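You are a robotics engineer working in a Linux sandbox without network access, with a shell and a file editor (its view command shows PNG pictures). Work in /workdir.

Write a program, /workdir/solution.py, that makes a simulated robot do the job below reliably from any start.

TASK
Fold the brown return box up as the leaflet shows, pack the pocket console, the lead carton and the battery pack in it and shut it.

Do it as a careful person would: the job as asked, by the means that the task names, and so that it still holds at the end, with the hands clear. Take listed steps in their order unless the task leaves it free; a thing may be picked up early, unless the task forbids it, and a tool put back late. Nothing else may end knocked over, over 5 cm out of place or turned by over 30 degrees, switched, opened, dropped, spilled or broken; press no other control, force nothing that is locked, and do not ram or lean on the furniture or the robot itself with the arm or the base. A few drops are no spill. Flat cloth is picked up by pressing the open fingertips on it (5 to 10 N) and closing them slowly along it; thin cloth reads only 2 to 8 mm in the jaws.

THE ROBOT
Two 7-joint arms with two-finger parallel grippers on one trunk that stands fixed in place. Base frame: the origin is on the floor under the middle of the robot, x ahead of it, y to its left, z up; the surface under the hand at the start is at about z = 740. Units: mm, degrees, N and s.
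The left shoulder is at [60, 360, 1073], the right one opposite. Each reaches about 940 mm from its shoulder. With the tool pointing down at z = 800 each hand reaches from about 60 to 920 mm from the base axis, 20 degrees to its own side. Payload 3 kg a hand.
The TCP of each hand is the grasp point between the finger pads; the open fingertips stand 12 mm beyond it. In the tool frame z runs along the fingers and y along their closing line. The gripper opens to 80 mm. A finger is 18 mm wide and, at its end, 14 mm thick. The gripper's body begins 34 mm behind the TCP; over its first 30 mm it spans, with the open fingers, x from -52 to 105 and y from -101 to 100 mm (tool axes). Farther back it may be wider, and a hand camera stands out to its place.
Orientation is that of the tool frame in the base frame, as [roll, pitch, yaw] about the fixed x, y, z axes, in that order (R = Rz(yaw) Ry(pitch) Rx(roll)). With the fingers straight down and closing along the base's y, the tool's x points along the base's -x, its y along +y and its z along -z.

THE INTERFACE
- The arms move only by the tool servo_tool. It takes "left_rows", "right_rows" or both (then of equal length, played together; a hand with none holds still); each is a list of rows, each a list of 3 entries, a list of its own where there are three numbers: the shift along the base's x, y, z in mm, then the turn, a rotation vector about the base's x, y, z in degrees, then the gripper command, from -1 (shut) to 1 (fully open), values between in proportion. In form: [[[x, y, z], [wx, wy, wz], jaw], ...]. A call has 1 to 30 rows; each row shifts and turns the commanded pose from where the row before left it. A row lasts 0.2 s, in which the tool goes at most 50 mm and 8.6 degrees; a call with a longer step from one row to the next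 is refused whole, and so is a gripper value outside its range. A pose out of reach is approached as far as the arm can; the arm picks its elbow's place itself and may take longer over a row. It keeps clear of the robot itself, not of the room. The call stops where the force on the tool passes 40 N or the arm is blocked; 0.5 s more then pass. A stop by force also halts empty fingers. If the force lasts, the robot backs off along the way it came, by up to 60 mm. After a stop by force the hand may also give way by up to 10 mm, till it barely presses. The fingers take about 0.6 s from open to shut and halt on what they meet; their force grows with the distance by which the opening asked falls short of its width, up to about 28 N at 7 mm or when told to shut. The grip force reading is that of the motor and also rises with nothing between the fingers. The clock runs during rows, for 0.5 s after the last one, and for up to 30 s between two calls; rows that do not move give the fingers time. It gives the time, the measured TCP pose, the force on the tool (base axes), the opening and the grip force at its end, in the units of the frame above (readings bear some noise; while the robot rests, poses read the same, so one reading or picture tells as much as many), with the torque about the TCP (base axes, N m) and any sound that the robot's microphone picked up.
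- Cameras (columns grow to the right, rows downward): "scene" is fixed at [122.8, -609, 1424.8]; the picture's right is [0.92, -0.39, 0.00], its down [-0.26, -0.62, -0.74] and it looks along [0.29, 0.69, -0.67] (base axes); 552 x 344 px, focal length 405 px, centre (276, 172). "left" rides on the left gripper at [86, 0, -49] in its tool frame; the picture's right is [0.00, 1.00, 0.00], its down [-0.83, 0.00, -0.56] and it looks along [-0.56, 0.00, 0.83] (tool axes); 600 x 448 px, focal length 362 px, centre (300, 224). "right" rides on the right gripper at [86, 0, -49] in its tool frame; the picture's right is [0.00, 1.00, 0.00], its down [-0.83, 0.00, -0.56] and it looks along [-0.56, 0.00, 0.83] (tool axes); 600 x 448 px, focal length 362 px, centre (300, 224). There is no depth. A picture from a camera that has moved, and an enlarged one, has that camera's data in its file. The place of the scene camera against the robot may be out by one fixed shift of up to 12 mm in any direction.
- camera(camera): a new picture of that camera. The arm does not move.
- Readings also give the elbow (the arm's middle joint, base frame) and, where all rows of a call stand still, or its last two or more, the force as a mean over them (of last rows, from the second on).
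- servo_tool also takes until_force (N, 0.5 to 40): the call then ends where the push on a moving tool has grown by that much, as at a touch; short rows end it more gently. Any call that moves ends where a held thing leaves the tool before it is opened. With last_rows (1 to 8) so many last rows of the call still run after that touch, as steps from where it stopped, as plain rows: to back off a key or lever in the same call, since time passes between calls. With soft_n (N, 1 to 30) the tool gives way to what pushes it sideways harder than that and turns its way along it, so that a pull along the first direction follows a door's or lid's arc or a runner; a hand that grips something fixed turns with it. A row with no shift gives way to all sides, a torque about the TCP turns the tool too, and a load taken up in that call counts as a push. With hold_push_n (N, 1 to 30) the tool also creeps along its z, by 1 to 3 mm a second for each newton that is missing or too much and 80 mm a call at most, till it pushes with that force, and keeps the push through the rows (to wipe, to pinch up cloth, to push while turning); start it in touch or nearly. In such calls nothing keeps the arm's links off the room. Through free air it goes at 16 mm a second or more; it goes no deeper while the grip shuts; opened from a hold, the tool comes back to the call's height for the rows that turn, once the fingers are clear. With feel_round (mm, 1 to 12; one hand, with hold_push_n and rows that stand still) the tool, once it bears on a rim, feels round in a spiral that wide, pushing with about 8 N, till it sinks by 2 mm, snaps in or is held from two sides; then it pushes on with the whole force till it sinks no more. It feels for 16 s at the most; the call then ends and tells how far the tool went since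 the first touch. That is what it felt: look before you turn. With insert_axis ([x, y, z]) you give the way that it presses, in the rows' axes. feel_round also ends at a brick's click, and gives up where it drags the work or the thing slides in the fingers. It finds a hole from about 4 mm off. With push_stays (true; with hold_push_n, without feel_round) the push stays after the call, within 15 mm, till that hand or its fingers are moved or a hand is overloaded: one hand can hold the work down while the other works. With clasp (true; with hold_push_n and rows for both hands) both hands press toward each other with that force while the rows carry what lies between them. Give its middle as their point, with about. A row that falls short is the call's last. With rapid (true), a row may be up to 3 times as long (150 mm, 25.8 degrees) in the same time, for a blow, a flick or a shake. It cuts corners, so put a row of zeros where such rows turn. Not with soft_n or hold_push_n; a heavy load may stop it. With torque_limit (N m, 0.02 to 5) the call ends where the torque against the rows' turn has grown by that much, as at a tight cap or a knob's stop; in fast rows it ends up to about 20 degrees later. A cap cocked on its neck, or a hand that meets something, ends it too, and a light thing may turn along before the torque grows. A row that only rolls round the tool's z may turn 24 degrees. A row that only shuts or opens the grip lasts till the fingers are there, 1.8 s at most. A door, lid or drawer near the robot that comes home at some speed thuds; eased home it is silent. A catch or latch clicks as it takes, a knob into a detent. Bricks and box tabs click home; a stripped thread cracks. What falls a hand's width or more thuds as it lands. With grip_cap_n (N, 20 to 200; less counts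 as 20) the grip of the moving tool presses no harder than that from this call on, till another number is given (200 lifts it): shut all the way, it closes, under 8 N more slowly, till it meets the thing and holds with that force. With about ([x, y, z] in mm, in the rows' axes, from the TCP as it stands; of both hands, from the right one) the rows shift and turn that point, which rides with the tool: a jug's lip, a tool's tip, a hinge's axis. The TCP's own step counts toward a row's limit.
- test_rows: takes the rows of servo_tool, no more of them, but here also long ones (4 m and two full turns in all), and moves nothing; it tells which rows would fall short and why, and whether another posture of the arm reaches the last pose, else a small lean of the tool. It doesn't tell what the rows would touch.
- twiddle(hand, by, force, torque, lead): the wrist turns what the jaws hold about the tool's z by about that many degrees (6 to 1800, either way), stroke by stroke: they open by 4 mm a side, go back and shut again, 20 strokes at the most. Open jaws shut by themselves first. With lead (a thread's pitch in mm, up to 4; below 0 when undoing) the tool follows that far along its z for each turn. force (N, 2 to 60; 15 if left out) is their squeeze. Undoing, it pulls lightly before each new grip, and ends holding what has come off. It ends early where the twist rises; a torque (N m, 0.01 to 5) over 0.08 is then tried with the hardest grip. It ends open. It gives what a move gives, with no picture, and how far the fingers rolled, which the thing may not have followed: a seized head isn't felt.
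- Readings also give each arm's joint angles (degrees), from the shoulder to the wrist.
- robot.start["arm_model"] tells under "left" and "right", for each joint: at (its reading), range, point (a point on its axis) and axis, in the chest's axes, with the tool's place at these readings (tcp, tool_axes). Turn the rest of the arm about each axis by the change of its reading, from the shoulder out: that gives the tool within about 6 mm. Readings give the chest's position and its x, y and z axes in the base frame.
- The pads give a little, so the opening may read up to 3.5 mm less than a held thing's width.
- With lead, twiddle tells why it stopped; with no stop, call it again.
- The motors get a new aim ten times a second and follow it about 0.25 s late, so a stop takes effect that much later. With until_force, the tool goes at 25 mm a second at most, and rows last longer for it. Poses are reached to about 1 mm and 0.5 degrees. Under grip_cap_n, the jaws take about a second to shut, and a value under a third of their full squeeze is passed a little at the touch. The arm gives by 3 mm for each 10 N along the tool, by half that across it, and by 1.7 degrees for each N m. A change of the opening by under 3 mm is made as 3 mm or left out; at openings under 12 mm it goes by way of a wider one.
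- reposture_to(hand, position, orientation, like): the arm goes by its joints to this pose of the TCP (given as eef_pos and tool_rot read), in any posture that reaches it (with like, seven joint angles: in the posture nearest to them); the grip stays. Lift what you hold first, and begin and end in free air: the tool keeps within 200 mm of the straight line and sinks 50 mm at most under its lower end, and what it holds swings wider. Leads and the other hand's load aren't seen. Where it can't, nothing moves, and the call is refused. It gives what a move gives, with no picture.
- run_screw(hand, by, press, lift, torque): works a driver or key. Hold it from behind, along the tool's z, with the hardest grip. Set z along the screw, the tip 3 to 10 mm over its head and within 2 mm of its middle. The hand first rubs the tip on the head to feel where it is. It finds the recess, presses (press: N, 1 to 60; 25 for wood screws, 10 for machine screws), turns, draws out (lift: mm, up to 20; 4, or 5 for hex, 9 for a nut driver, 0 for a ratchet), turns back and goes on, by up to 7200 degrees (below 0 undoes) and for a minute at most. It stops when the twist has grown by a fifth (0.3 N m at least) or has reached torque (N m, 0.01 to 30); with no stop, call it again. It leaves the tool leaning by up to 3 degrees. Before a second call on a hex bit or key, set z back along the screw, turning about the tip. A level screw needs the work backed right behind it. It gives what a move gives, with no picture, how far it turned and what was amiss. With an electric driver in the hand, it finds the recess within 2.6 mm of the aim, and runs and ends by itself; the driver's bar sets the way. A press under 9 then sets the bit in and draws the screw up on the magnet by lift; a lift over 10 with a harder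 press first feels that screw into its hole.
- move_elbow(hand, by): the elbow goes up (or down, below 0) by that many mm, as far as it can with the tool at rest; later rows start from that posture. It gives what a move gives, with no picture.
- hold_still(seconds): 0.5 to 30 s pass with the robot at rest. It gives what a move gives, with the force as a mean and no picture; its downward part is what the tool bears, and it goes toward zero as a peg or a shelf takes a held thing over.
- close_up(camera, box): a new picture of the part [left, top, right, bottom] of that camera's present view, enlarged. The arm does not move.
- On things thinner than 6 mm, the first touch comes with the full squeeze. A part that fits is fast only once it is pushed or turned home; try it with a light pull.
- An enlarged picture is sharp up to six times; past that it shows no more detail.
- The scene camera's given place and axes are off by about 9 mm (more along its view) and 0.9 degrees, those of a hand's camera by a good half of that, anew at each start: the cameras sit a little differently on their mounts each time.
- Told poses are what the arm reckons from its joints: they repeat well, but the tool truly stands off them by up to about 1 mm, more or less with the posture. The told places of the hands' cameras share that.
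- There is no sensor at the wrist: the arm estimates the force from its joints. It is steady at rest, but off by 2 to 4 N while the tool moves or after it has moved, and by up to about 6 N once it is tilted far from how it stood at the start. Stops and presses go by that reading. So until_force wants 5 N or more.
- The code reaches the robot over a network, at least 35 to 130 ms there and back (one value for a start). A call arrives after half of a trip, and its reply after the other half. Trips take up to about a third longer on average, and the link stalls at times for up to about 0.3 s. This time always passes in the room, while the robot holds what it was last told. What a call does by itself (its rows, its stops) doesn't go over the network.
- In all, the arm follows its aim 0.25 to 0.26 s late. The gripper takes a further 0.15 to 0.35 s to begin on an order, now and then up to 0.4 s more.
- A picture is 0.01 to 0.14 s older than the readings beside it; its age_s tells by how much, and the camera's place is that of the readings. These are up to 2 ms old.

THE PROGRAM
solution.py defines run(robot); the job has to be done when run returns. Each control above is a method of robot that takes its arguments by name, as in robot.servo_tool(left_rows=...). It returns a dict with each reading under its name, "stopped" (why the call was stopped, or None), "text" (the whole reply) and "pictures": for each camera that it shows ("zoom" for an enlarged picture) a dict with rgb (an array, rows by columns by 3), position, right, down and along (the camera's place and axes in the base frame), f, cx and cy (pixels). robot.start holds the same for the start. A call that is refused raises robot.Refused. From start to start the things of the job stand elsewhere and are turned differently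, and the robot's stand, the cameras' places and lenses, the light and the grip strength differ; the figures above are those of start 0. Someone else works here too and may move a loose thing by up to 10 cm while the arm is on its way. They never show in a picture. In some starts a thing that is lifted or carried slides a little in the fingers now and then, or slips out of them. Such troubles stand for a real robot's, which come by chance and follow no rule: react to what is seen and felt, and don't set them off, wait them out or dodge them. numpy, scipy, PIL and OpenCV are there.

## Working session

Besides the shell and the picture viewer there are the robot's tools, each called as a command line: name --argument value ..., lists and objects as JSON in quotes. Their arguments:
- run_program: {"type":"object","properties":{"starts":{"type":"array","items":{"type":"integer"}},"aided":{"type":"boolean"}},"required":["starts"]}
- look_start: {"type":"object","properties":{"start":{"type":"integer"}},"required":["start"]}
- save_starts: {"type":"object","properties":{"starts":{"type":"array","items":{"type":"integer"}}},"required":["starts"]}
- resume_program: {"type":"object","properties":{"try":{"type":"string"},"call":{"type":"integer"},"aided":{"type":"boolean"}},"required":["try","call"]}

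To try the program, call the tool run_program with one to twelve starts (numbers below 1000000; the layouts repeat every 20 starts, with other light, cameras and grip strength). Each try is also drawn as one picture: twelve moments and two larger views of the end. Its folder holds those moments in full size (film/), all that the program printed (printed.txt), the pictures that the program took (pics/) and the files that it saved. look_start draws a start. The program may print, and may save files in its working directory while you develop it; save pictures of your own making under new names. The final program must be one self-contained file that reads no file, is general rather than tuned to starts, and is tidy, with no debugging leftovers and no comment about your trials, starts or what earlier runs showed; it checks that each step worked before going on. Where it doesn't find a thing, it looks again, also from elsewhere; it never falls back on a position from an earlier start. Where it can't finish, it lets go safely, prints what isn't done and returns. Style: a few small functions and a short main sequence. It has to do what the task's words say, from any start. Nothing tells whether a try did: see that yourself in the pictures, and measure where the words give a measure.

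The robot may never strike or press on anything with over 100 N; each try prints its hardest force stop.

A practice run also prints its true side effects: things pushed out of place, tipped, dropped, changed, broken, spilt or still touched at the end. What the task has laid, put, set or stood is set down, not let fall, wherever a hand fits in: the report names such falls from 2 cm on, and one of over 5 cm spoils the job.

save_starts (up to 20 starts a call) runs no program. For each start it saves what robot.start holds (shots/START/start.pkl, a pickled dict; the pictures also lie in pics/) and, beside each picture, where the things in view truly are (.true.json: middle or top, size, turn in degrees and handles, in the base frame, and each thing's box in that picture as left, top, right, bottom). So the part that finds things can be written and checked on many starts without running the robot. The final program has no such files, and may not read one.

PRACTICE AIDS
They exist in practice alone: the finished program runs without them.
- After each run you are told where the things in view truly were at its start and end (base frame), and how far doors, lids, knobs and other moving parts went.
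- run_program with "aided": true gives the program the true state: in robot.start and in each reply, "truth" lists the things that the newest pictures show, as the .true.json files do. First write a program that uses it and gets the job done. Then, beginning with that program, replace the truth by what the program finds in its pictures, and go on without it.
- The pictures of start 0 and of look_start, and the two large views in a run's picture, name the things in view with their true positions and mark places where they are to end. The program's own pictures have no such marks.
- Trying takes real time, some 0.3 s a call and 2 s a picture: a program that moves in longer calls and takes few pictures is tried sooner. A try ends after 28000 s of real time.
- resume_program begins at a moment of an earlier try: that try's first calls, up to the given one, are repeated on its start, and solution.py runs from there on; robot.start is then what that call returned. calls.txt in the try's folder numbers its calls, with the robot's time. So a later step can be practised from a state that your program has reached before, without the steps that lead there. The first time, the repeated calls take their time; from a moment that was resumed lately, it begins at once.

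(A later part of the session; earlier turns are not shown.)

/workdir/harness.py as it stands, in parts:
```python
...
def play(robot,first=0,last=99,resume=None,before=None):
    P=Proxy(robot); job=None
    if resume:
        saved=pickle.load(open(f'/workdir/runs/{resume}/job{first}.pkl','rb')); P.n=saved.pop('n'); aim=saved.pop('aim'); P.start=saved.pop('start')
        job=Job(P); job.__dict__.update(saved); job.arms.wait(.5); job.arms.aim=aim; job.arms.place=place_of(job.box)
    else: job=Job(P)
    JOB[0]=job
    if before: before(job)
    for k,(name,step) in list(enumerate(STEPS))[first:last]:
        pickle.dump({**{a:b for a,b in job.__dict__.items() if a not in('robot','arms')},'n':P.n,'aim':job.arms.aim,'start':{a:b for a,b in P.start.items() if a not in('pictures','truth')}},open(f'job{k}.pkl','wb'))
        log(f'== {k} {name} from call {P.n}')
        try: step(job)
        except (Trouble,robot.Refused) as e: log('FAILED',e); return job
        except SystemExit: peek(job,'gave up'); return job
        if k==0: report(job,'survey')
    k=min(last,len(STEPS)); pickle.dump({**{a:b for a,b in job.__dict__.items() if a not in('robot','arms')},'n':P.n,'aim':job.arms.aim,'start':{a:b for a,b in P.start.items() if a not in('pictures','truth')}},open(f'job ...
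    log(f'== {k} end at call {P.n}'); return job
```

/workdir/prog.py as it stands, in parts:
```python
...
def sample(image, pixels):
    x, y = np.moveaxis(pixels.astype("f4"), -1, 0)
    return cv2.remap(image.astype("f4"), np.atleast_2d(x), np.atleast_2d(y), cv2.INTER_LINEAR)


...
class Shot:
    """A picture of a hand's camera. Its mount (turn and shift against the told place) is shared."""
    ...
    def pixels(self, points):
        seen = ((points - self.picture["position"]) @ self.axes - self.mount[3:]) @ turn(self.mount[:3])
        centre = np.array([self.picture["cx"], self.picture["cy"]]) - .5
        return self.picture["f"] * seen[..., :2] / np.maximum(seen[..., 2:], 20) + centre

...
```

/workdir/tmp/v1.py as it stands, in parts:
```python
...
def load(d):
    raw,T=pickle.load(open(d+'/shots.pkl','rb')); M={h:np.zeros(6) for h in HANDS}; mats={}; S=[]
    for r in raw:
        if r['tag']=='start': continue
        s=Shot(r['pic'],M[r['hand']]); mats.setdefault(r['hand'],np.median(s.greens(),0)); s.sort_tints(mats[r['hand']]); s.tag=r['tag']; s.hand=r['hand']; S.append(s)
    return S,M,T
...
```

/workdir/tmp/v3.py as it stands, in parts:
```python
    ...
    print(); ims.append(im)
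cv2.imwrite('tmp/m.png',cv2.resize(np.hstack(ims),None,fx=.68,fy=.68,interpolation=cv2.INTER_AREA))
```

run_program --starts '[6]' --aided true

```text
start 6: the program ran to its end; ended at 11 s after 7 calls; force stops 0; side effects: none; picture: runs/058_start6/film.png
truly, at the start (base frame, mm): brown return box middle [492.0, 3.0, 741.0], turned 4.0 degrees; pocket console middle [436.0, -417.0, 757.0], turned 14.0 degrees; lead carton middle [418.0, -329.0, 758.0], turned 7.0 degrees; battery pack middle [401.0, -246.0, 756.0], turned 17.0 degrees; brown return box right side middle [614.0, 12.0, 741.0], turned to 0.0 degrees (shut 90.0, open 0.0); brown return box right back ear middle [606.0, 113.0, 741.0], turned to 0.0 degrees (shut 90.0, open 0.0); box leaflet middle [874.0, 36.0, 873.0], turned -80.0 degrees; brown return box right front ear middle [621.0, -91.0, 741.0], turned to -0.0 degrees (shut 90.0, open 0.0); brown return box back wall middle [485.0, 105.0, 741.0], turned to -0.0 degrees (shut 90.0, open 0.0); brown return box right lid wing middle [589.0, 213.0, 741.0], turned to 0.0 degrees (shut 90.0, open 0.0); brown return box front wall middle [499.0, -99.0, 741.0], turned to -0.0 degrees (shut 90.0, open 0.0); brown return box wall top middle [501.0, -128.0, 741.0], turned to -0.0 degrees (shut 90.0, open 0.0); brown return box inner wall middle [503.0, -156.0, 741.0], turned to -0.0 degrees (shut 90.0, open 0.0); order board middle [420.0, -339.0, 744.0], turned 11.0 degrees; brown return box lid middle [478.0, 202.0, 741.0], turned to 0.0 degrees (shut 90.0, open 0.0); brown return box left side middle [370.0, -6.0, 741.0], turned to 0.0 degrees (shut 90.0, open 0.0)
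truly, at the end (base frame, mm): brown return box middle [492.0, 3.0, 741.0], turned 4.0 degrees; pocket console middle [436.0, -417.0, 757.0], turned 14.0 degrees; brown return box inside top [492.0, 5.0, 743.0], turned 4.0 degrees; lead carton middle [418.0, -329.0, 758.0], turned 7.0 degrees; battery pack middle [401.0, -246.0, 756.0], turned 17.0 degrees; brown return box front wall middle [499.0, -99.0, 741.0], turned to -0.0 degrees (shut 90.0, open 0.0); brown return box wall top middle [501.0, -128.0, 741.0], turned to -0.0 degrees (shut 90.0, open 0.0); brown return box inner wall middle [503.0, -156.0, 741.0], turned to -0.0 degrees (shut 90.0, open 0.0); brown return box right front ear middle [621.0, -91.0, 741.0], turned to -0.0 degrees (shut 90.0, open 0.0); brown return box right side middle [614.0, 12.0, 741.0], turned to 0.0 degrees (shut 90.0, open 0.0); brown return box left front ear middle [378.0, -108.0, 741.0], turned to -0.0 degrees (shut 90.0, open 0.0); brown return box left side middle [370.0, -6.0, 741.0], turned to 0.0 degrees (shut 90.0, open 0.0); brown return box back wall middle [485.0, 105.0, 741.0], turned to -0.0 degrees (shut 90.0, open 0.0); brown return box right back ear middle [606.0, 113.0, 741.0], turned to 0.0 degrees (shut 90.0, open 0.0); brown return box lid middle [478.0, 202.0, 741.0], turned to 0.0 degrees (shut 90.0, open 0.0); brown return box left back ear middle [363.0, 96.0, 741.0], turned to 0.0 degrees (shut 90.0, open 0.0)
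truly, parts that move: brown return box right side turns from 90 (shut) to 0 (open) degrees: 0 at the start, 0 to 0 on the way, 0 at the end; brown return box right back ear turns from 90 (shut) to 0 (open) degrees: 0 at the start, 0 to 0 on the way, 0 at the end; brown return box right front ear turns from 90 (shut) to 0 (open) degrees: -0 at the start, -0 to -0 on the way, -0 at the end; brown return box back wall turns from 90 (shut) to 0 (open) degrees: -0 at the start, -0 to -0 on the way, -0 at the end; brown return box right lid wing turns from 90 (shut) to 0 (open) degrees: 0 at the start, 0 to 0 on the way, 0 at the end; brown return box front wall turns from 90 (shut) to 0 (open) degrees: -0 at the start, -0 to -0 on the way, -0 at the end; brown return box wall top turns from 90 (shut) to 0 (open) degrees: -0 at the start, -0 to -0 on the way, -0 at the end; brown return box inner wall turns from 90 (shut) to 0 (open) degrees: -0 at the start, -0 to -0 on the way, -0 at the end
```

```bash
cd /workdir && cat > tmp/prof.py <<'E'
import sys,pickle,glob; sys.path.insert(0,'/workdir')
from prog import *
out=pickle.load(open(sorted(glob.glob('runs/*'))[-1]+'/o.pkl','rb')); ims=[]
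for k,(pic,(p,R,g)) in enumerate(out):
    s=Shot(pic,np.zeros(6)); A,Z=np.meshgrid(np.arange(-115,115,.3),np.arange(-130,25,.3)); O=0*A
    pts=np.dstack([A,O,Z] if k==0 else [O,A,Z])@R.T+p
    im=sample(pic['rgb'][...,::-1],s.pixels(pts)); im=(255*(im/255)**.6).astype('u1')
    for a in range(-100,101,20): im[:,int((a+115)/.3),2][::4]=255; cv2.putText(im,str(a),(int((a+115)/.3),10),0,.35,(0,255,255))
    for z in range(-120,21,20): im[int((z+130)/.3),::4,2]=255; cv2.putText(im,str(z),(0,int((z+130)/.3)),0,.35,(0,255,255))
    ims.append(im)
cv2.imwrite('tmp/m.png',np.hstack(ims))
E
python3 tmp/prof.py
```

```text
(no output)
```

View /workdir/tmp/m.png

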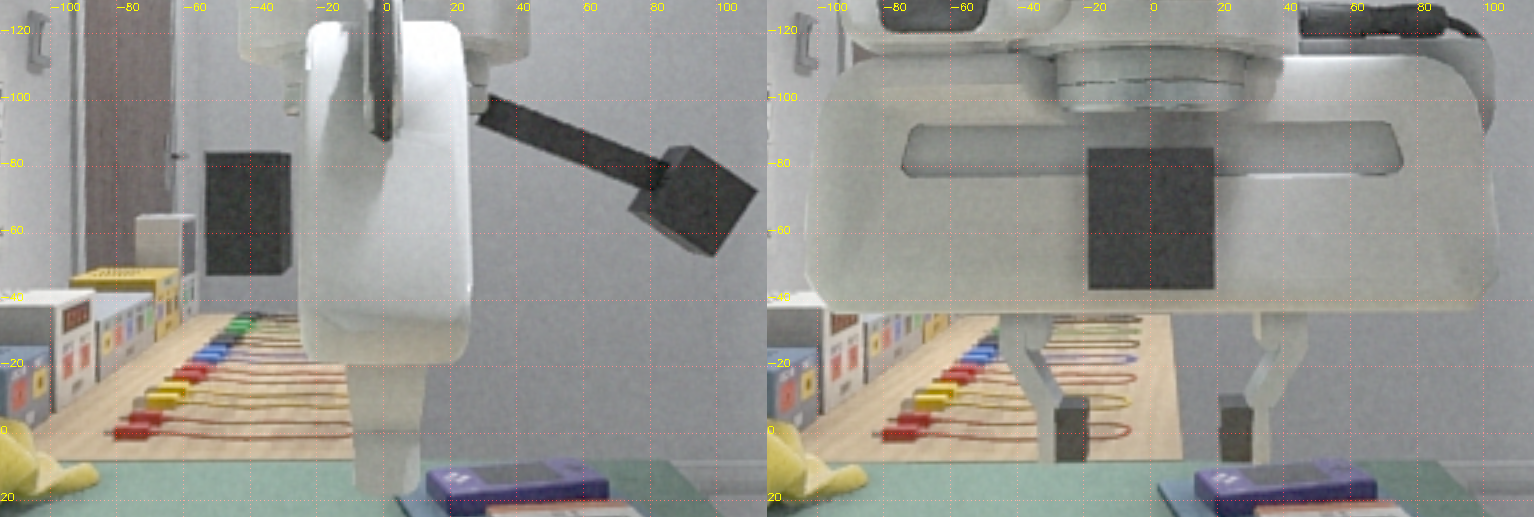

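```bash
cd /workdir; ls; ls src; wc -l src/*.py; cat src/a_geometry.py src/b_arms.py
```

```text
__pycache__
build.sh
dev.py
harness.py
l
l2
pics
pm
prog.py
runs
shots
solution.py
src
start0
tmp
a_geometry.py
b_arms.py
c_seeing.py
d_job.py
e_folding.py
g_main.py
  124 src/a_geometry.py
  126 src/b_arms.py
  158 src/c_seeing.py
  194 src/d_job.py
  194 src/e_folding.py
   41 src/g_main.py
  837 total
"""Folds the brown return box, packs the console, the carton and the battery in it and shuts it.

Lengths are in mm, angles in degrees. The box frame has its origin on the table under the middle of
the base: u runs along the front wall, away from the robot, v towards the lid and z up.
"""
from collections import namedtuple
from contextlib import contextmanager, suppress

import cv2
import numpy as np
from scipy import ndimage, optimize
from scipy.spatial.transform import Rotation

TABLE = 740.0
HANDS = ("left", "right")
SIDE = {"left": 1, "right": -1}
OTHER = {"left": "right", "right": "left"}
Pose = namedtuple("Pose", "p R gap")


class Trouble(Exception):
    """A step did not work."""


# ---------------------------------------------------------------- geometry

def unit(angle):
    return np.array([np.cos(np.radians(angle)), np.sin(np.radians(angle))])


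def turn(vector):
    return cv2.Rodrigues(np.radians(np.asarray(vector, float)))[0]


def turn_between(start, end):
    return Rotation.from_matrix(end @ start.T).as_rotvec(degrees=True)


def wrap(angle, period=360):
    return (angle + period / 2) % period - period / 2


def tool(heading=180, lean=0, roll=0):
    """Fingers down, camera towards heading; the hand leans away from the camera and rolls sideways."""
    return turn([0, 0, heading]) @ turn([roll, 0, 0]) @ turn([0, -lean, 0]) @ np.diag([1.0, -1, -1])


def put(point, R, gap, part=(0, 0, 12)):
    """The pose that brings a part of the hand (in tool axes; the fingertips' middle) to a point."""
    return Pose(np.asarray(point, float) - R @ np.asarray(part, float), R, gap)


def shifted(pose, by=(0, 0, 0), gap=None):
    return Pose(pose.p + by, pose.R, pose.gap if gap is None else gap)


def raised(pose, height):
    return shifted(pose, (0, 0, max(height - pose.p[2], 0)))


def to_base(place, points):
    """Points of a frame on the table at place (x, y, yaw), in the base frame."""
    return np.asarray(points, float) @ turn([0, 0, place[2]]).T + [place[0], place[1], TABLE]


def to_frame(place, points):
    return (np.asarray(points, float) - [place[0], place[1], TABLE]) @ turn([0, 0, place[2]])


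def block(xs, ys, zs):
    return np.array([[(x, y, z) for x, y in ((xs[0], ys[0]), (xs[1], ys[0]), (xs[1], ys[1]), (xs[0], ys[1]))]
                     for z in zs], float)


# ---------------------------------------------------------------- the box

def strip(half, v0, v1, end=None):
    return [(-half, v0), (half, v0), (end or half, v1), (-(end or half), v1)]


def make_panels():
    """Name -> (parent, a point of the crease, its axis, outline on the flat blank)."""
    panels = {
        "base": (None, (0, 0), (1, 0), strip(96.5, -76.5, 76.5)),
        "front": ("base", (0, -76.5), (-1, 0), strip(98, -76.5, -127.5)),
        "top": ("front", (0, -127.5), (-1, 0), strip(94, -127.5, -134.5)),
        "inner": ("top", (0, -134.5), (-1, 0), strip(94, -134.5, -183, 91.5)),
        "back": ("base", (0, 76.5), (1, 0), strip(96.5, 76.5, 127.5)),
        "lid": ("back", (0, 127.5), (1, 0), strip(93, 127.5, 270.5)),
        "flap": ("lid", (0, 270.5), (1, 0), strip(87.5, 270.5, 314.5, 75.5)),
    }
    for name, s in (("near", -1), ("far", 1)):
        def mirrored(points, t=1):
            return [(s * u, t * v) for u, v in points]
        panels[name + " tab"] = ("inner", (0, -183), (-1, 0), mirrored([(36, -183), (71, -183), (71, -186), (36, -186)]))
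        panels[name + " side"] = ("base", (s * 96.5, 0), (0, -s), mirrored([(96.5, -73), (148, -73), (148, 73), (96.5, 73)]))
        panels[name + " wing"] = ("lid", (s * 91.5, 0), (0, -s), mirrored(
            [(91.5, 133), (103, 137), (116, 148), (135.5, 181), (135.5, 249), (91.5, 265.5)]))
        for end, t in (("front", -1), ("back", 1)):
            panels[f"{name} {end} ear"] = (name + " side", (0, t * 73), (t, 0), mirrored(
                [(99, 73), (146, 73), (146, 113), (136, 132.7), (99, 132.7)], t))
    return panels


PANELS = make_panels()
PLACE = ("x", "y", "yaw")


def place_of(state):
    return np.array([state[key] for key in PLACE])


def box_solids(state):
    """Both faces of every panel in the base frame, for a state of place and crease angles."""
    frames, solids = {None: (np.eye(3), np.zeros(3))}, []
    for name, (parent, point, axis, outline) in PANELS.items():
        R, shift = frames[parent]
        own, pivot = turn(np.array([*axis, 0]) * state.get(name, 0)), np.array([*point, 1.5])
        frames[name] = R, shift = R @ own, R @ (pivot - own @ pivot) + shift
        faces = np.array([[(u, v, z) for u, v in outline] for z in (0, 3)])
        solids.append(to_base(place_of(state), faces @ R.T + shift))
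    return solids


# ---------------------------------------------------------------- the arms

class Arms:
    """Moves the hands through poses that are given in a frame on the table (self.place)."""

    def __init__(self, robot):
        self.robot, self.now, self.heard = robot, robot.start, ""
        self.place = np.zeros(3)
        self.aim = {hand: self.measured(hand) for hand in HANDS}

    def measured(self, hand):
        R = Rotation.from_euler("xyz", self.now[hand + "_tool_rot"], degrees=True).as_matrix()
        return Pose(np.array(self.now[hand + "_eef_pos"], float), R, self.opening(hand))

    def opening(self, hand):
        return self.now[hand + "_opening"]

    def local(self, pose):
        return Pose(to_frame(self.place, pose.p), turn([0, 0, -self.place[2]]) @ pose.R, pose.gap)

    def world(self, pose):
        return Pose(to_base(self.place, pose.p), turn([0, 0, self.place[2]]) @ pose.R, pose.gap)

    def at(self, hand):
        return self.local(self.measured(hand))

    def aimed(self, hand):
        return self.local(self.aim[hand])

    def force(self, hand):
        return np.array(self.now[hand + "_force"]) @ turn([0, 0, self.place[2]])

    def note(self, reply):
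        self.now = reply
        self.heard += str(reply.get("heard") or "")

    def resync(self, hand):
        self.aim[hand] = self.measured(hand)._replace(gap=self.aim[hand].gap)

    def steps(self, hand, path, mm, deg):
        """The path, cut into base frame poses that lie a row apart."""
        last, poses = self.aim[hand], []
        for goal in map(self.world, path):
            shift, spin = goal.p - last.p, turn_between(last.R, goal.R)
            count = int(max(np.linalg.norm(shift) / mm, np.linalg.norm(spin) / deg)) + 1
            poses += [Pose(last.p + shift * k, turn(spin * k) @ last.R, goal.gap) for k in np.arange(1, count + 1) / count]
            last = goal
        return poses

    def rows(self, hand, poses):
        rows = []
        for pose in poses:
            last, self.aim[hand] = self.aim[hand], pose
            rows.append([(pose.p - last.p).tolist(), turn_between(last.R, pose.R).tolist(),
                         float(np.clip(pose.gap / 40 - 1, -1, 1))])
        return rows

    def move(self, mm=40, deg=8, left=(), right=(), carrying=False, **options):
        """Plays the hands' paths together. False if a touch that was asked for ended them."""
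        paths = {hand: self.steps(hand, path, mm, deg) for hand, path in zip(HANDS, (left, right)) if len(path)}
        while any(paths.values()):
            count = min(30, max(map(len, paths.values())))
            parts = {hand: (poses + (poses[-1:] or [self.aim[hand]]) * count)[:count] for hand, poses in paths.items()}
            self.note(self.robot.servo_tool(**{hand + "_rows": self.rows(hand, parts[hand]) for hand in parts}, **options))
            stop = self.now["stopped"]
            if stop and "held thing" in stop and not carrying:
                paths = self.remainder(paths, parts)
                continue
            short = [hand for hand in parts if f"{hand} hand out of reach" in self.now["text"]]
            for hand in HANDS if stop else short:
                self.resync(hand)
            if stop and "until_force" in options:
                return False
            if stop or short:
                raise Trouble(f"a move was stopped: {stop}" if stop else f"the {short[0]} hand fell short")
            paths = {hand: poses[count:] for hand, poses in paths.items()}
        return True

    def remainder(self, paths, parts):
        """What is left of the paths after card has sprung out of the jaws and ended a call."""
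        done = np.argmin(sum(np.linalg.norm([pose.p - self.measured(hand).p for pose in parts[hand]], axis=1)
                             for hand in parts))
        rest = {hand: paths.get(hand, [])[done:] or [self.aim[hand]] for hand in HANDS}
        for hand in HANDS:
            self.resync(hand)
        return {hand: self.steps(hand, [self.local(poses[0])], 10, 4) + poses[1:] for hand, poses in rest.items()}

    def go(self, hand, *path, **options):
        return self.move(**{hand: path}, **options)

    def travel(self, height=115, carrying=False, **goals):
        """Up to a height, across and down to the goals. A hand turns on its own side of the other."""
        paths = {}
        for hand, goal in goals.items():
            start, end = raised(self.aimed(hand), height), raised(goal, height)
            spin, side = np.linalg.norm(turn_between(start.R, end.R)), SIDE[hand]
            paths[hand] = [start, end, goal]
            if spin > 40:
                fence = side * self.aimed(OTHER[hand]).p[1] + 270
                if len(goals) == 2:
                    fence = (fence + side * start.p[1]) / 2
                spot = (start.p + end.p) / 2
                spot[1] = side * max(side * spot[1], fence)
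                spot[0] += max(450 - to_base(self.place, spot)[0], 0)
                turns = [start.R] * int(side * start.p[1] < fence) + [tool()] * int(spin > 140) + [end.R]
                paths[hand][1:1] = [Pose(spot, R, end.gap) for R in turns]
        self.move(carrying=carrying, **paths)

    def untwist(self, hand):
        """Brings an arm whose elbow has wandered back to a plain posture; the hand is in free air."""
        if abs(self.now[hand + "_joint angles"][2]) > 45:
            pose = self.aim[hand]
            with suppress(self.robot.Refused):
                self.note(self.robot.reposture_to(
                    hand=hand, position=pose.p.tolist(), like=[20, 10, 0, 130, 0, 50, 20],
                    orientation=Rotation.from_matrix(pose.R).as_euler("xyz", degrees=True).tolist()))
                self.resync(hand)

    def grip(self, hand, gap, **options):
        self.go(hand, shifted(self.aimed(hand), gap=gap), **options)
        return self.opening(hand)

    def wait(self, seconds):
        self.note(self.robot.hold_still(seconds=seconds))
```

```bash
cd /workdir; cat src/c_seeing.py src/d_job.py
```

```text
# ---------------------------------------------------------------- seeing

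# log(R / G) and log(B / G), less those of the green mat
TINTS = {"mat": (0, 0), "grey": (.24, .12), "card": (.44, -.16), "board": (.01, .3), "purple": (.38, .8),
         "orange": (.83, -.62), "teal": (-.45, .14), "yellow": (.42, -.8), "red": (1, -.05)}
CELL = 3.0
GRID = np.stack(np.meshgrid(np.arange(60, 1020, CELL), np.arange(-720, 840, CELL)), -1)


def sample(image, pixels):
    x, y = np.moveaxis(pixels.astype("f4"), -1, 0)
    return cv2.remap(image.astype("f4"), np.atleast_2d(x), np.atleast_2d(y), cv2.INTER_LINEAR)


def painted(shape, outlines):
    mask = np.zeros(shape, "u1")
    for outline in outlines:
        hull = cv2.convexHull(np.clip(outline, -5e3, 5e3).reshape(-1, 2).astype("f4"))
        cv2.fillConvexPoly(mask, np.round(hull * 8).astype("i4"), 1, shift=3)
    return mask


class Shot:
    """A picture of a hand's camera. Its mount (turn and shift against the told place) is shared."""

    def __init__(self, picture, mount):
        self.picture, self.mount = picture, mount
        self.axes = np.array([picture[key] for key in ("right", "down", "along")]).T
        rgb = cv2.GaussianBlur(picture["rgb"].astype("f4"), (0, 0), .8) + 4
        self.light, self.tint = rgb.max(-1), np.log(rgb[..., [0, 2]] / rgb[..., 1:2])

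    def greens(self):
        return self.tint[(self.tint.sum(-1) < -.22) & (self.light > 35)]

    def sort_tints(self, mat):
        self.tint -= mat
        self.kind = np.argmin([((self.tint - np.float32(tint)) ** 2).sum(-1) for tint in TINTS.values()], 0)
        self.kind[self.light < 22] = -1

    def shows(self, *kinds):
        return np.isin(self.kind, [list(TINTS).index(kind) for kind in kinds]).astype("f4")

    def pixels(self, points):
        seen = ((points - self.picture["position"]) @ self.axes - self.mount[3:]) @ turn(self.mount[:3])
        centre = np.array([self.picture["cx"], self.picture["cy"]]) - .5
        return self.picture["f"] * seen[..., :2] / np.maximum(seen[..., 2:], 20) + centre

    def from_above(self, image, height=0):
        return sample(image, self.pixels(np.dstack([GRID, np.full(GRID.shape[:2], TABLE + height)])))

    def silhouette(self, solids):
        return painted(self.light.shape, map(self.pixels, solids))

    def rim(self, solids):
        """Points along the outline of the solids: their weights on the corners, pixels and normals."""
        corners = self.pixels(np.concatenate([solid.reshape(-1, 3) for solid in solids]))
        weights, normals, first = [], [], 0
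        for solid in solids:
            own = corners[first:first + solid.size // 3].astype("f4")
            hull = first + cv2.convexHull(own, returnPoints=False)[:, 0]
            first += len(own)
            for a, b in zip(hull, np.roll(hull, -1)):
                along = corners[b] - corners[a]
                length = np.linalg.norm(along)
                for t in np.arange(3, min(length, 1500) - 2, 5) / max(length, 1):
                    weights.append(np.bincount([a, b], [1 - t, t], len(corners)))
                    normals.append([along[1] / length, -along[0] / length])
        weights, normals = np.reshape(weights, (-1, len(corners))), np.reshape(normals, (-1, 2))
        pixels = self.pixels(weights @ np.concatenate([solid.reshape(-1, 3) for solid in solids]))
        keep = ((pixels > 6) & (pixels < np.array(self.light.shape[::-1]) - 7)).all(1)
        if keep.any():
            keep &= sample(self.silhouette(solids), pixels[:, None] + normals[:, None] * [[2.5], [5]]).max(1) < .3
        return weights[keep], pixels[keep], normals[keep]

    def edges(self, solids, look, span):
        """The edges found within span pixels of that outline: weights, pixels and normals."""
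        weights, pixels, normals = self.rim(solids)
        if not len(pixels):
            return weights, pixels, normals
        steps = np.arange(-span - 3, span + 3.1, .5)
        lines = pixels[:, None] + normals[:, None] * steps[:, None]
        level, inside, outside = (sample(image, lines) for image in look)
        drop = (level[:, 4:-8] - level[:, 8:-4]) * (inside[:, :-12] > .6) * (outside[:, 12:] > .6)
        best = np.argmax(drop * np.exp(-(steps[6:-6] / span) ** 2 / 2), 1)
        near = np.maximum(drop - drop[np.arange(len(best)), best, None] / 2, 0) * (abs(np.arange(drop.shape[1]) - best[:, None]) < 6)
        found = near.max(1) > .07
        offsets = near[found] @ steps[6:-6] / near[found].sum(1)
        return weights[found], pixels[found] + normals[found] * offsets[:, None], normals[found]


def view(target, heading=180, tilt=10, distance=370, gap=0):
    """The pose in which the hand's camera looks at a target, tilted from straight down."""
    R = tool(heading, 34 - tilt)
    return put(np.array(target) - distance * R @ [-.56, 0, .83], R, gap, (86, 0, -49))


def table_map(shots, *kinds, height=0):
    return np.max([shot.from_above(shot.shows(*kinds), height) for shot in shots], 0)


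def card_look(shot):
    """A level that drops at the edge of card, what counts as inside and what as outside."""
    return shot.tint[..., 0] - .6 * shot.tint[..., 1], shot.shows("card"), shot.shows("mat", "board")


def settle(shots, looks, solids_of, state, ranges):
    """Coarse fit: tries each entry of the state over its range for the silhouette that covers most."""
    gains = [inside - outside for _, inside, outside in looks]

    def cover(trial):
        solids = solids_of(trial)
        return sum(float((shot.silhouette(solids) * gain).sum()) for shot, gain in zip(shots, gains))

    for scale in (1, .25):
        for key, reach in ranges.items():
            trials = [dict(state, **{key: state[key] + step}) for step in np.linspace(-1, 1, 9) * reach * scale]
            state = max(trials, key=lambda trial: cover(trial) - 30 * abs(trial[key] - state[key]) / reach)
    return state


def fit(shots, looks, solids_of, state, ranges, mounts=()):
    """Fine fit of the state, and of the camera mounts if given, to the edges in the shots."""
    keys = list(ranges)
    start = np.concatenate([[state[key] for key in keys], *(0 * mount for mount in mounts)])
    slack = np.concatenate([list(ranges.values()), *([.3, .3, .3, 2, 2, 2] for _ in mounts)])
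    values = np.concatenate([start[:len(keys)], *mounts])

    def solids_at(values):
        for mount, part in zip(mounts, values[len(keys):].reshape(-1, 6)):
            mount[:] = part
        return solids_of(dict(state, **dict(zip(keys, values))))

    def misses(values):
        corners = np.concatenate([solid.reshape(-1, 3) for solid in solids_at(values)])
        return np.concatenate([((shot.pixels(weights @ corners) - pixels) * normals).sum(1)
                               for shot, (weights, pixels, normals) in zip(shots, edges)] + [(values - start) / slack])

    for span in (14, 7, 4, 3):
        edges = [shot.edges(solids_at(values), look, span) for shot, look in zip(shots, looks)]
        values = optimize.least_squares(misses, values, loss="cauchy", f_scale=span / 5, x_scale=slack, max_nfev=8).x
    support = np.sum(abs(misses(values)[:-len(values)]) < 1.5)
    return dict(state, **dict(zip(keys, values))), support


def best_match(gain, solids_of, state, yaws):
    """The state, moved to the place where the solids' footprint gathers most of a map of gains."""
    results = []
    for yaw in yaws:
        outlines = [solid[..., :2] / CELL for solid in solids_of(dict(state, x=0, y=0, yaw=yaw))]
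        radius = int(max(abs(outline).max() for outline in outlines)) + 2
        template = painted((2 * radius + 1,) * 2, [outline + radius for outline in outlines]).astype("f4")
        scores = cv2.filter2D(gain, -1, template, borderType=cv2.BORDER_CONSTANT)
        cell = np.unravel_index(scores.argmax(), scores.shape)
        results.append((scores[cell] / template.sum(), *GRID[cell], yaw))
    score, *place = max(results)
    return dict(state, **dict(zip(PLACE, place))), score


# ---------------------------------------------------------------- knowing where things are

class Job:
    """The robot and what it knows: its cameras' mounts, the box's state and the room on the table."""

    def __init__(self, robot):
        self.robot, self.arms = robot, Arms(robot)
        self.mounts, self.mats = {hand: np.zeros(6) for hand in HANDS}, {}
        self.box, self.room = {}, {}

    def shoot(self, hand):
        shot = Shot(self.robot.camera(camera=hand)["pictures"][hand], self.mounts[hand])
        shot.sort_tints(self.mats.setdefault(hand, np.median(shot.greens(), 0)))
        return shot

    def shoot_from(self, **poses):
        self.arms.travel(height=240, **poses)
        for hand in poses:
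            self.arms.untwist(hand)
        return [self.shoot(hand) for hand in poses]

    def search(self, shots, yaws):
        gain = table_map(shots, "card") - 2 * table_map(shots, "mat", "board")
        self.box, score = best_match(gain, box_solids, self.box, yaws)
        return score

    def measure(self, shots, creases=(), mounts=()):
        """Fits the box's place and these creases to the shots. False if it doesn't explain them."""
        looks, place = [card_look(shot) for shot in shots], dict(x=14, y=14, yaw=5)
        for name in creases:
            self.box.setdefault(name, 0)
        self.box = settle(shots, looks, box_solids, self.box, {**place, **dict.fromkeys(creases, 100)})
        self.box, support = fit(shots, looks, box_solids, self.box, {**place, **dict.fromkeys(creases, 20)}, mounts)
        shapes = [shot.silhouette(box_solids(self.box)) for shot in shots]
        bare = sum((shape * outside).sum() for shape, (_, _, outside) in zip(shapes, looks)) / (np.sum(shapes) + 1)
        return support > 60 and bare < .04

    def look(self, *creases, v=70):
        """Measures the box from above and from the front, and searches for it if it has moved."""
        for aside in (0, 0, 90, -90):
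            shots = self.shoot_from(left=view((0, v + aside, 0)), right=view((0, min(v + aside, 70) - 70, 0), 250, 45))
            found = self.measure(shots, creases)
            if not found and self.search(shots[:1], self.box["yaw"] + np.arange(-40, 41, 4)) > .3:
                found = self.measure(shots, creases)
            moved = np.linalg.norm(place_of(self.box)[:2] - self.arms.place[:2])
            self.arms.place = place_of(self.box)
            if found and moved < 60:
                return
        raise Trouble("the box is not seen clearly")

    def survey(self):
        """Finds the flat blank, calibrates the cameras on it and maps the table."""
        shots = []
        for lean, x, y in ((28, 450, 210), (0, 500, 210), (28, 600, 330)):
            shots += self.shoot_from(**{hand: Pose(np.array([x, SIDE[hand] * y, 330]), tool(180, lean), 0)
                                        for hand in HANDS})
            if len(shots) > 2 and self.search(shots, range(-180, 180, 4)) > .6:
                break
        else:
            raise Trouble("the flat box is not found")
        self.measure(shots)
        self.arms.place = np.array([*to_base(place_of(self.box), (0, 40, 0))[:2], 0])
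        aside = Pose(np.array([-40, -400, 330]), tool(), 0)
        self.arms.travel(right=aside)
        for target, heading, tilt in (((0, -30, 0), 115, 25), ((0, 10, 0), 235, 20)):
            shots += self.shoot_from(left=view(target, heading, tilt))
        shots += self.shoot_from(left=view((0, 40, 0)), right=view((0, -40, 0), 250, 45))
        if not self.measure(shots, mounts=list(self.mounts.values())):
            raise Trouble("the flat box does not match the leaflet's")
        self.arms.place = place_of(self.box)
        self.map_room(shots)

    def map_room(self, shots):
        """Signed distances to the table's near edge, to the order board and to tall things."""
        def largest(mask):
            labels, _ = ndimage.label(ndimage.binary_opening(mask, iterations=2))
            return labels == np.bincount(labels[labels > 0], minlength=2)[1:].argmax() + 1

        def distance(mask):
            return CELL * (ndimage.distance_transform_edt(~mask) - ndimage.distance_transform_edt(mask))

        mat = table_map(shots, "mat") > .5
        blank = painted(mat.shape, [(solid[..., :2] - GRID[0, 0]) / CELL for solid in box_solids(self.box)]) > 0
        free = largest(mat | ndimage.binary_dilation(blank, iterations=3))
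        near_mat = ndimage.binary_fill_holes(ndimage.binary_dilation(free, iterations=8))
        blue = largest((table_map(shots, "board", height=8) > .5) & near_mat)
        board = painted(mat.shape, [np.argwhere(blue)[:, ::-1]] if blue.any() else []) > 0
        rows = (free & mat).sum(1) > 40
        edge = np.percentile(GRID[0, (free & mat)[rows].argmax(1), 0], 25) - CELL / 2
        self.room = {"edge": GRID[..., 0] - edge, "board": distance(board),
                     "tall": distance(~free & ~ndimage.binary_dilation(board, iterations=5) & (GRID[..., 0] > edge + 150))}

    def room_at(self, kind, points):
        return sample(self.room[kind], (np.asarray(points)[..., :2] - GRID[0, 0]) / CELL)


# ---------------------------------------------------------------- making room to work

LEANING = {"left": tool(-90, 30), "right": tool(90, 30)}
OUTWARD = tool(-90, -10)

# What each stage needs, in the box frame: points on the table, a fingertip's place that is either
# clear on it or clear off it, points off the board, points clear of tall things, poses in reach, and
# the turn that suits the wrists.
FRONT_RIM = [(-150, 0), (-150, -130), (-92, -186), (-46, -186), (0, -186), (46, -186), (92, -186), (150, -130), (150, 0)]
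TRAY_NEEDS = dict(
    edge=[(-100, -76), (-100, 76), (-55, -170), (-55, 210)], finger=(-160, -30), board=FRONT_RIM + [(-28, -228), (0, -228)],
    tall=[(210, -150), (210, -75), (210, 0), (210, 75), (210, 150), (140, 250), (80, 315)],
    left=[((-120, 115, 38), tool()), ((120, 0, 12), tool()), ((0, 200, 12), LEANING["left"])],
    right=[((105, -85, 38), tool()), ((-15, -60, 60), tool()), ((-15, -215, 12), tool())], yaw=-5)
LID_NEEDS = dict(
    edge=[(-100, -76), (-100, 76), (-75, 270), (-50, 335)], finger=(-148, 200),
    board=[(-105, -88), (-35, -88), (35, -88), (105, -88), (-105, 0), (105, 0)],
    tall=[(160, -80), (160, 30), (200, 110), (200, 215), (200, 320), (40, 430)],
    left=[((-45, 326, 12), tool()), ((-20, 90, 200), tool()), ((130, 215, 12), tool())],
    right=[((28, 195, 17), LEANING["right"]), ((-72, 200, 30), OUTWARD), ((45, 28, 100), tool()),
           ((10, -125, 60), tool(90, 70))], yaw=3)


def margins(job, needs, places):
    """By how many mm each place (x, y, yaw) meets the tightest of the needs."""
    def turned(vectors):
        u, v = np.asarray(vectors, float).reshape(-1, 2).T
        cos, sin = unit(places[:, 2:])
        return np.dstack([u * cos - v * sin, u * sin + v * cos])

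    def room(kind, points):
        return job.room_at(kind, places[:, None, :2] + turned(points))

    parts = [room(kind, needs[kind]).min(1) for kind in ("edge", "board", "tall")]
    parts.append(abs(room("edge", needs["finger"])[:, 0]) - 8)
    for hand in HANDS:
        shoulder = np.add(job.robot.start["arm_model"][hand]["point"][0], job.robot.start["chest position"])
        for point, R in needs[hand]:
            wrist = point - 207 * R[:, 2]
            arm = np.insert(places[:, :2] + turned(wrist[:2])[:, 0], 2, TABLE + wrist[2], 1) - shoulder
            along = (arm * np.insert(turned(R[:2, 2])[:, 0], 2, R[2, 2], 1)).sum(1)
            stretch = np.hypot(np.sqrt((arm ** 2).sum(1) - along ** 2) - 88, along)
            parts += [700 - stretch, stretch - 235]
    return np.min(parts, 0)


def make_room(job, needs, slide):
    """Slides the box to where a stage can be done, unless it lies well enough."""
    places = np.mgrid[380:660:6, -40:300:6, -15:13:3].reshape(3, -1).T.astype(float)

    def merit(places):
        way = np.linalg.norm(places[:, :2] - job.arms.place[:2], axis=1)
        return np.minimum(margins(job, needs, places), 16) - .6 * abs(places[:, 2] - needs["yaw"]) - .03 * way

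    for _ in range(3):
        merits = merit(places)
        if merit(job.arms.place[None])[0] > merits.max() - 4:
            return
        with recovering(job):
            slide(job, np.linspace(job.arms.place, places[merits.argmax()], 9))
            job.arms.place = places[merits.argmax()]
            job.box.update(zip(PLACE, job.arms.place))
        job.look()


def slide_blank(job, way):
    """Moves the flat blank along a way of places, under the fingertips of both hands."""
    for bow in range(0, 81, 20):
        bent = way + np.outer(np.sin(np.linspace(0, np.pi, len(way))), (0, bow, 0))
        if job.room_at("board", [to_base(place, np.insert(FRONT_RIM, 2, 0, 1)) for place in bent[1:-1]]).min() > 6:
            way = bent
            break
    spots, paths = {"left": (25, 190, -1), "right": (0, -70, -1)}, {}
    for hand, spot in spots.items():
        R = tool(180 - way[0][2], 0, 15 * SIDE[hand])
        paths[hand] = [put(to_frame(way[0], to_base(place, spot)), R, 0, (0, 14 * SIDE[hand], 12)) for place in way]
    job.arms.travel(**{hand: shifted(path[0], (0, 0, 12)) for hand, path in paths.items()})
    job.arms.move(mm=3, **{hand: path[:1] for hand, path in paths.items()})
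    job.arms.move(mm=10, **paths)


def slide_tray(job, way):
    """Moves the tray along a way of places, by its front wall."""
    grip = Pose(np.array([0, -73, 42]), tool(), 40)
    job.arms.travel(right=grip)
    job.arms.grip("right", 0)
    job.arms.go("right", *(Pose(to_frame(way[0], to_base(place, grip.p)), tool(180 + place[2] - way[0][2]), 0)
                           for place in way), mm=12, deg=3)
    job.arms.grip("right", 40)


def pin(job, hand, u, v, R, gap=70, top=3, depth=7):
    """Presses the card down with the fingertips."""
    lowest = (-9 * np.sign(R[2, 0].round(2)), 0, 12)
    job.arms.travel(height=top + 90, **{hand: put((u, v, top + 5), R, gap, lowest)})
    job.arms.go(hand, put((u, v, top - depth), R, gap, lowest), mm=3)
```

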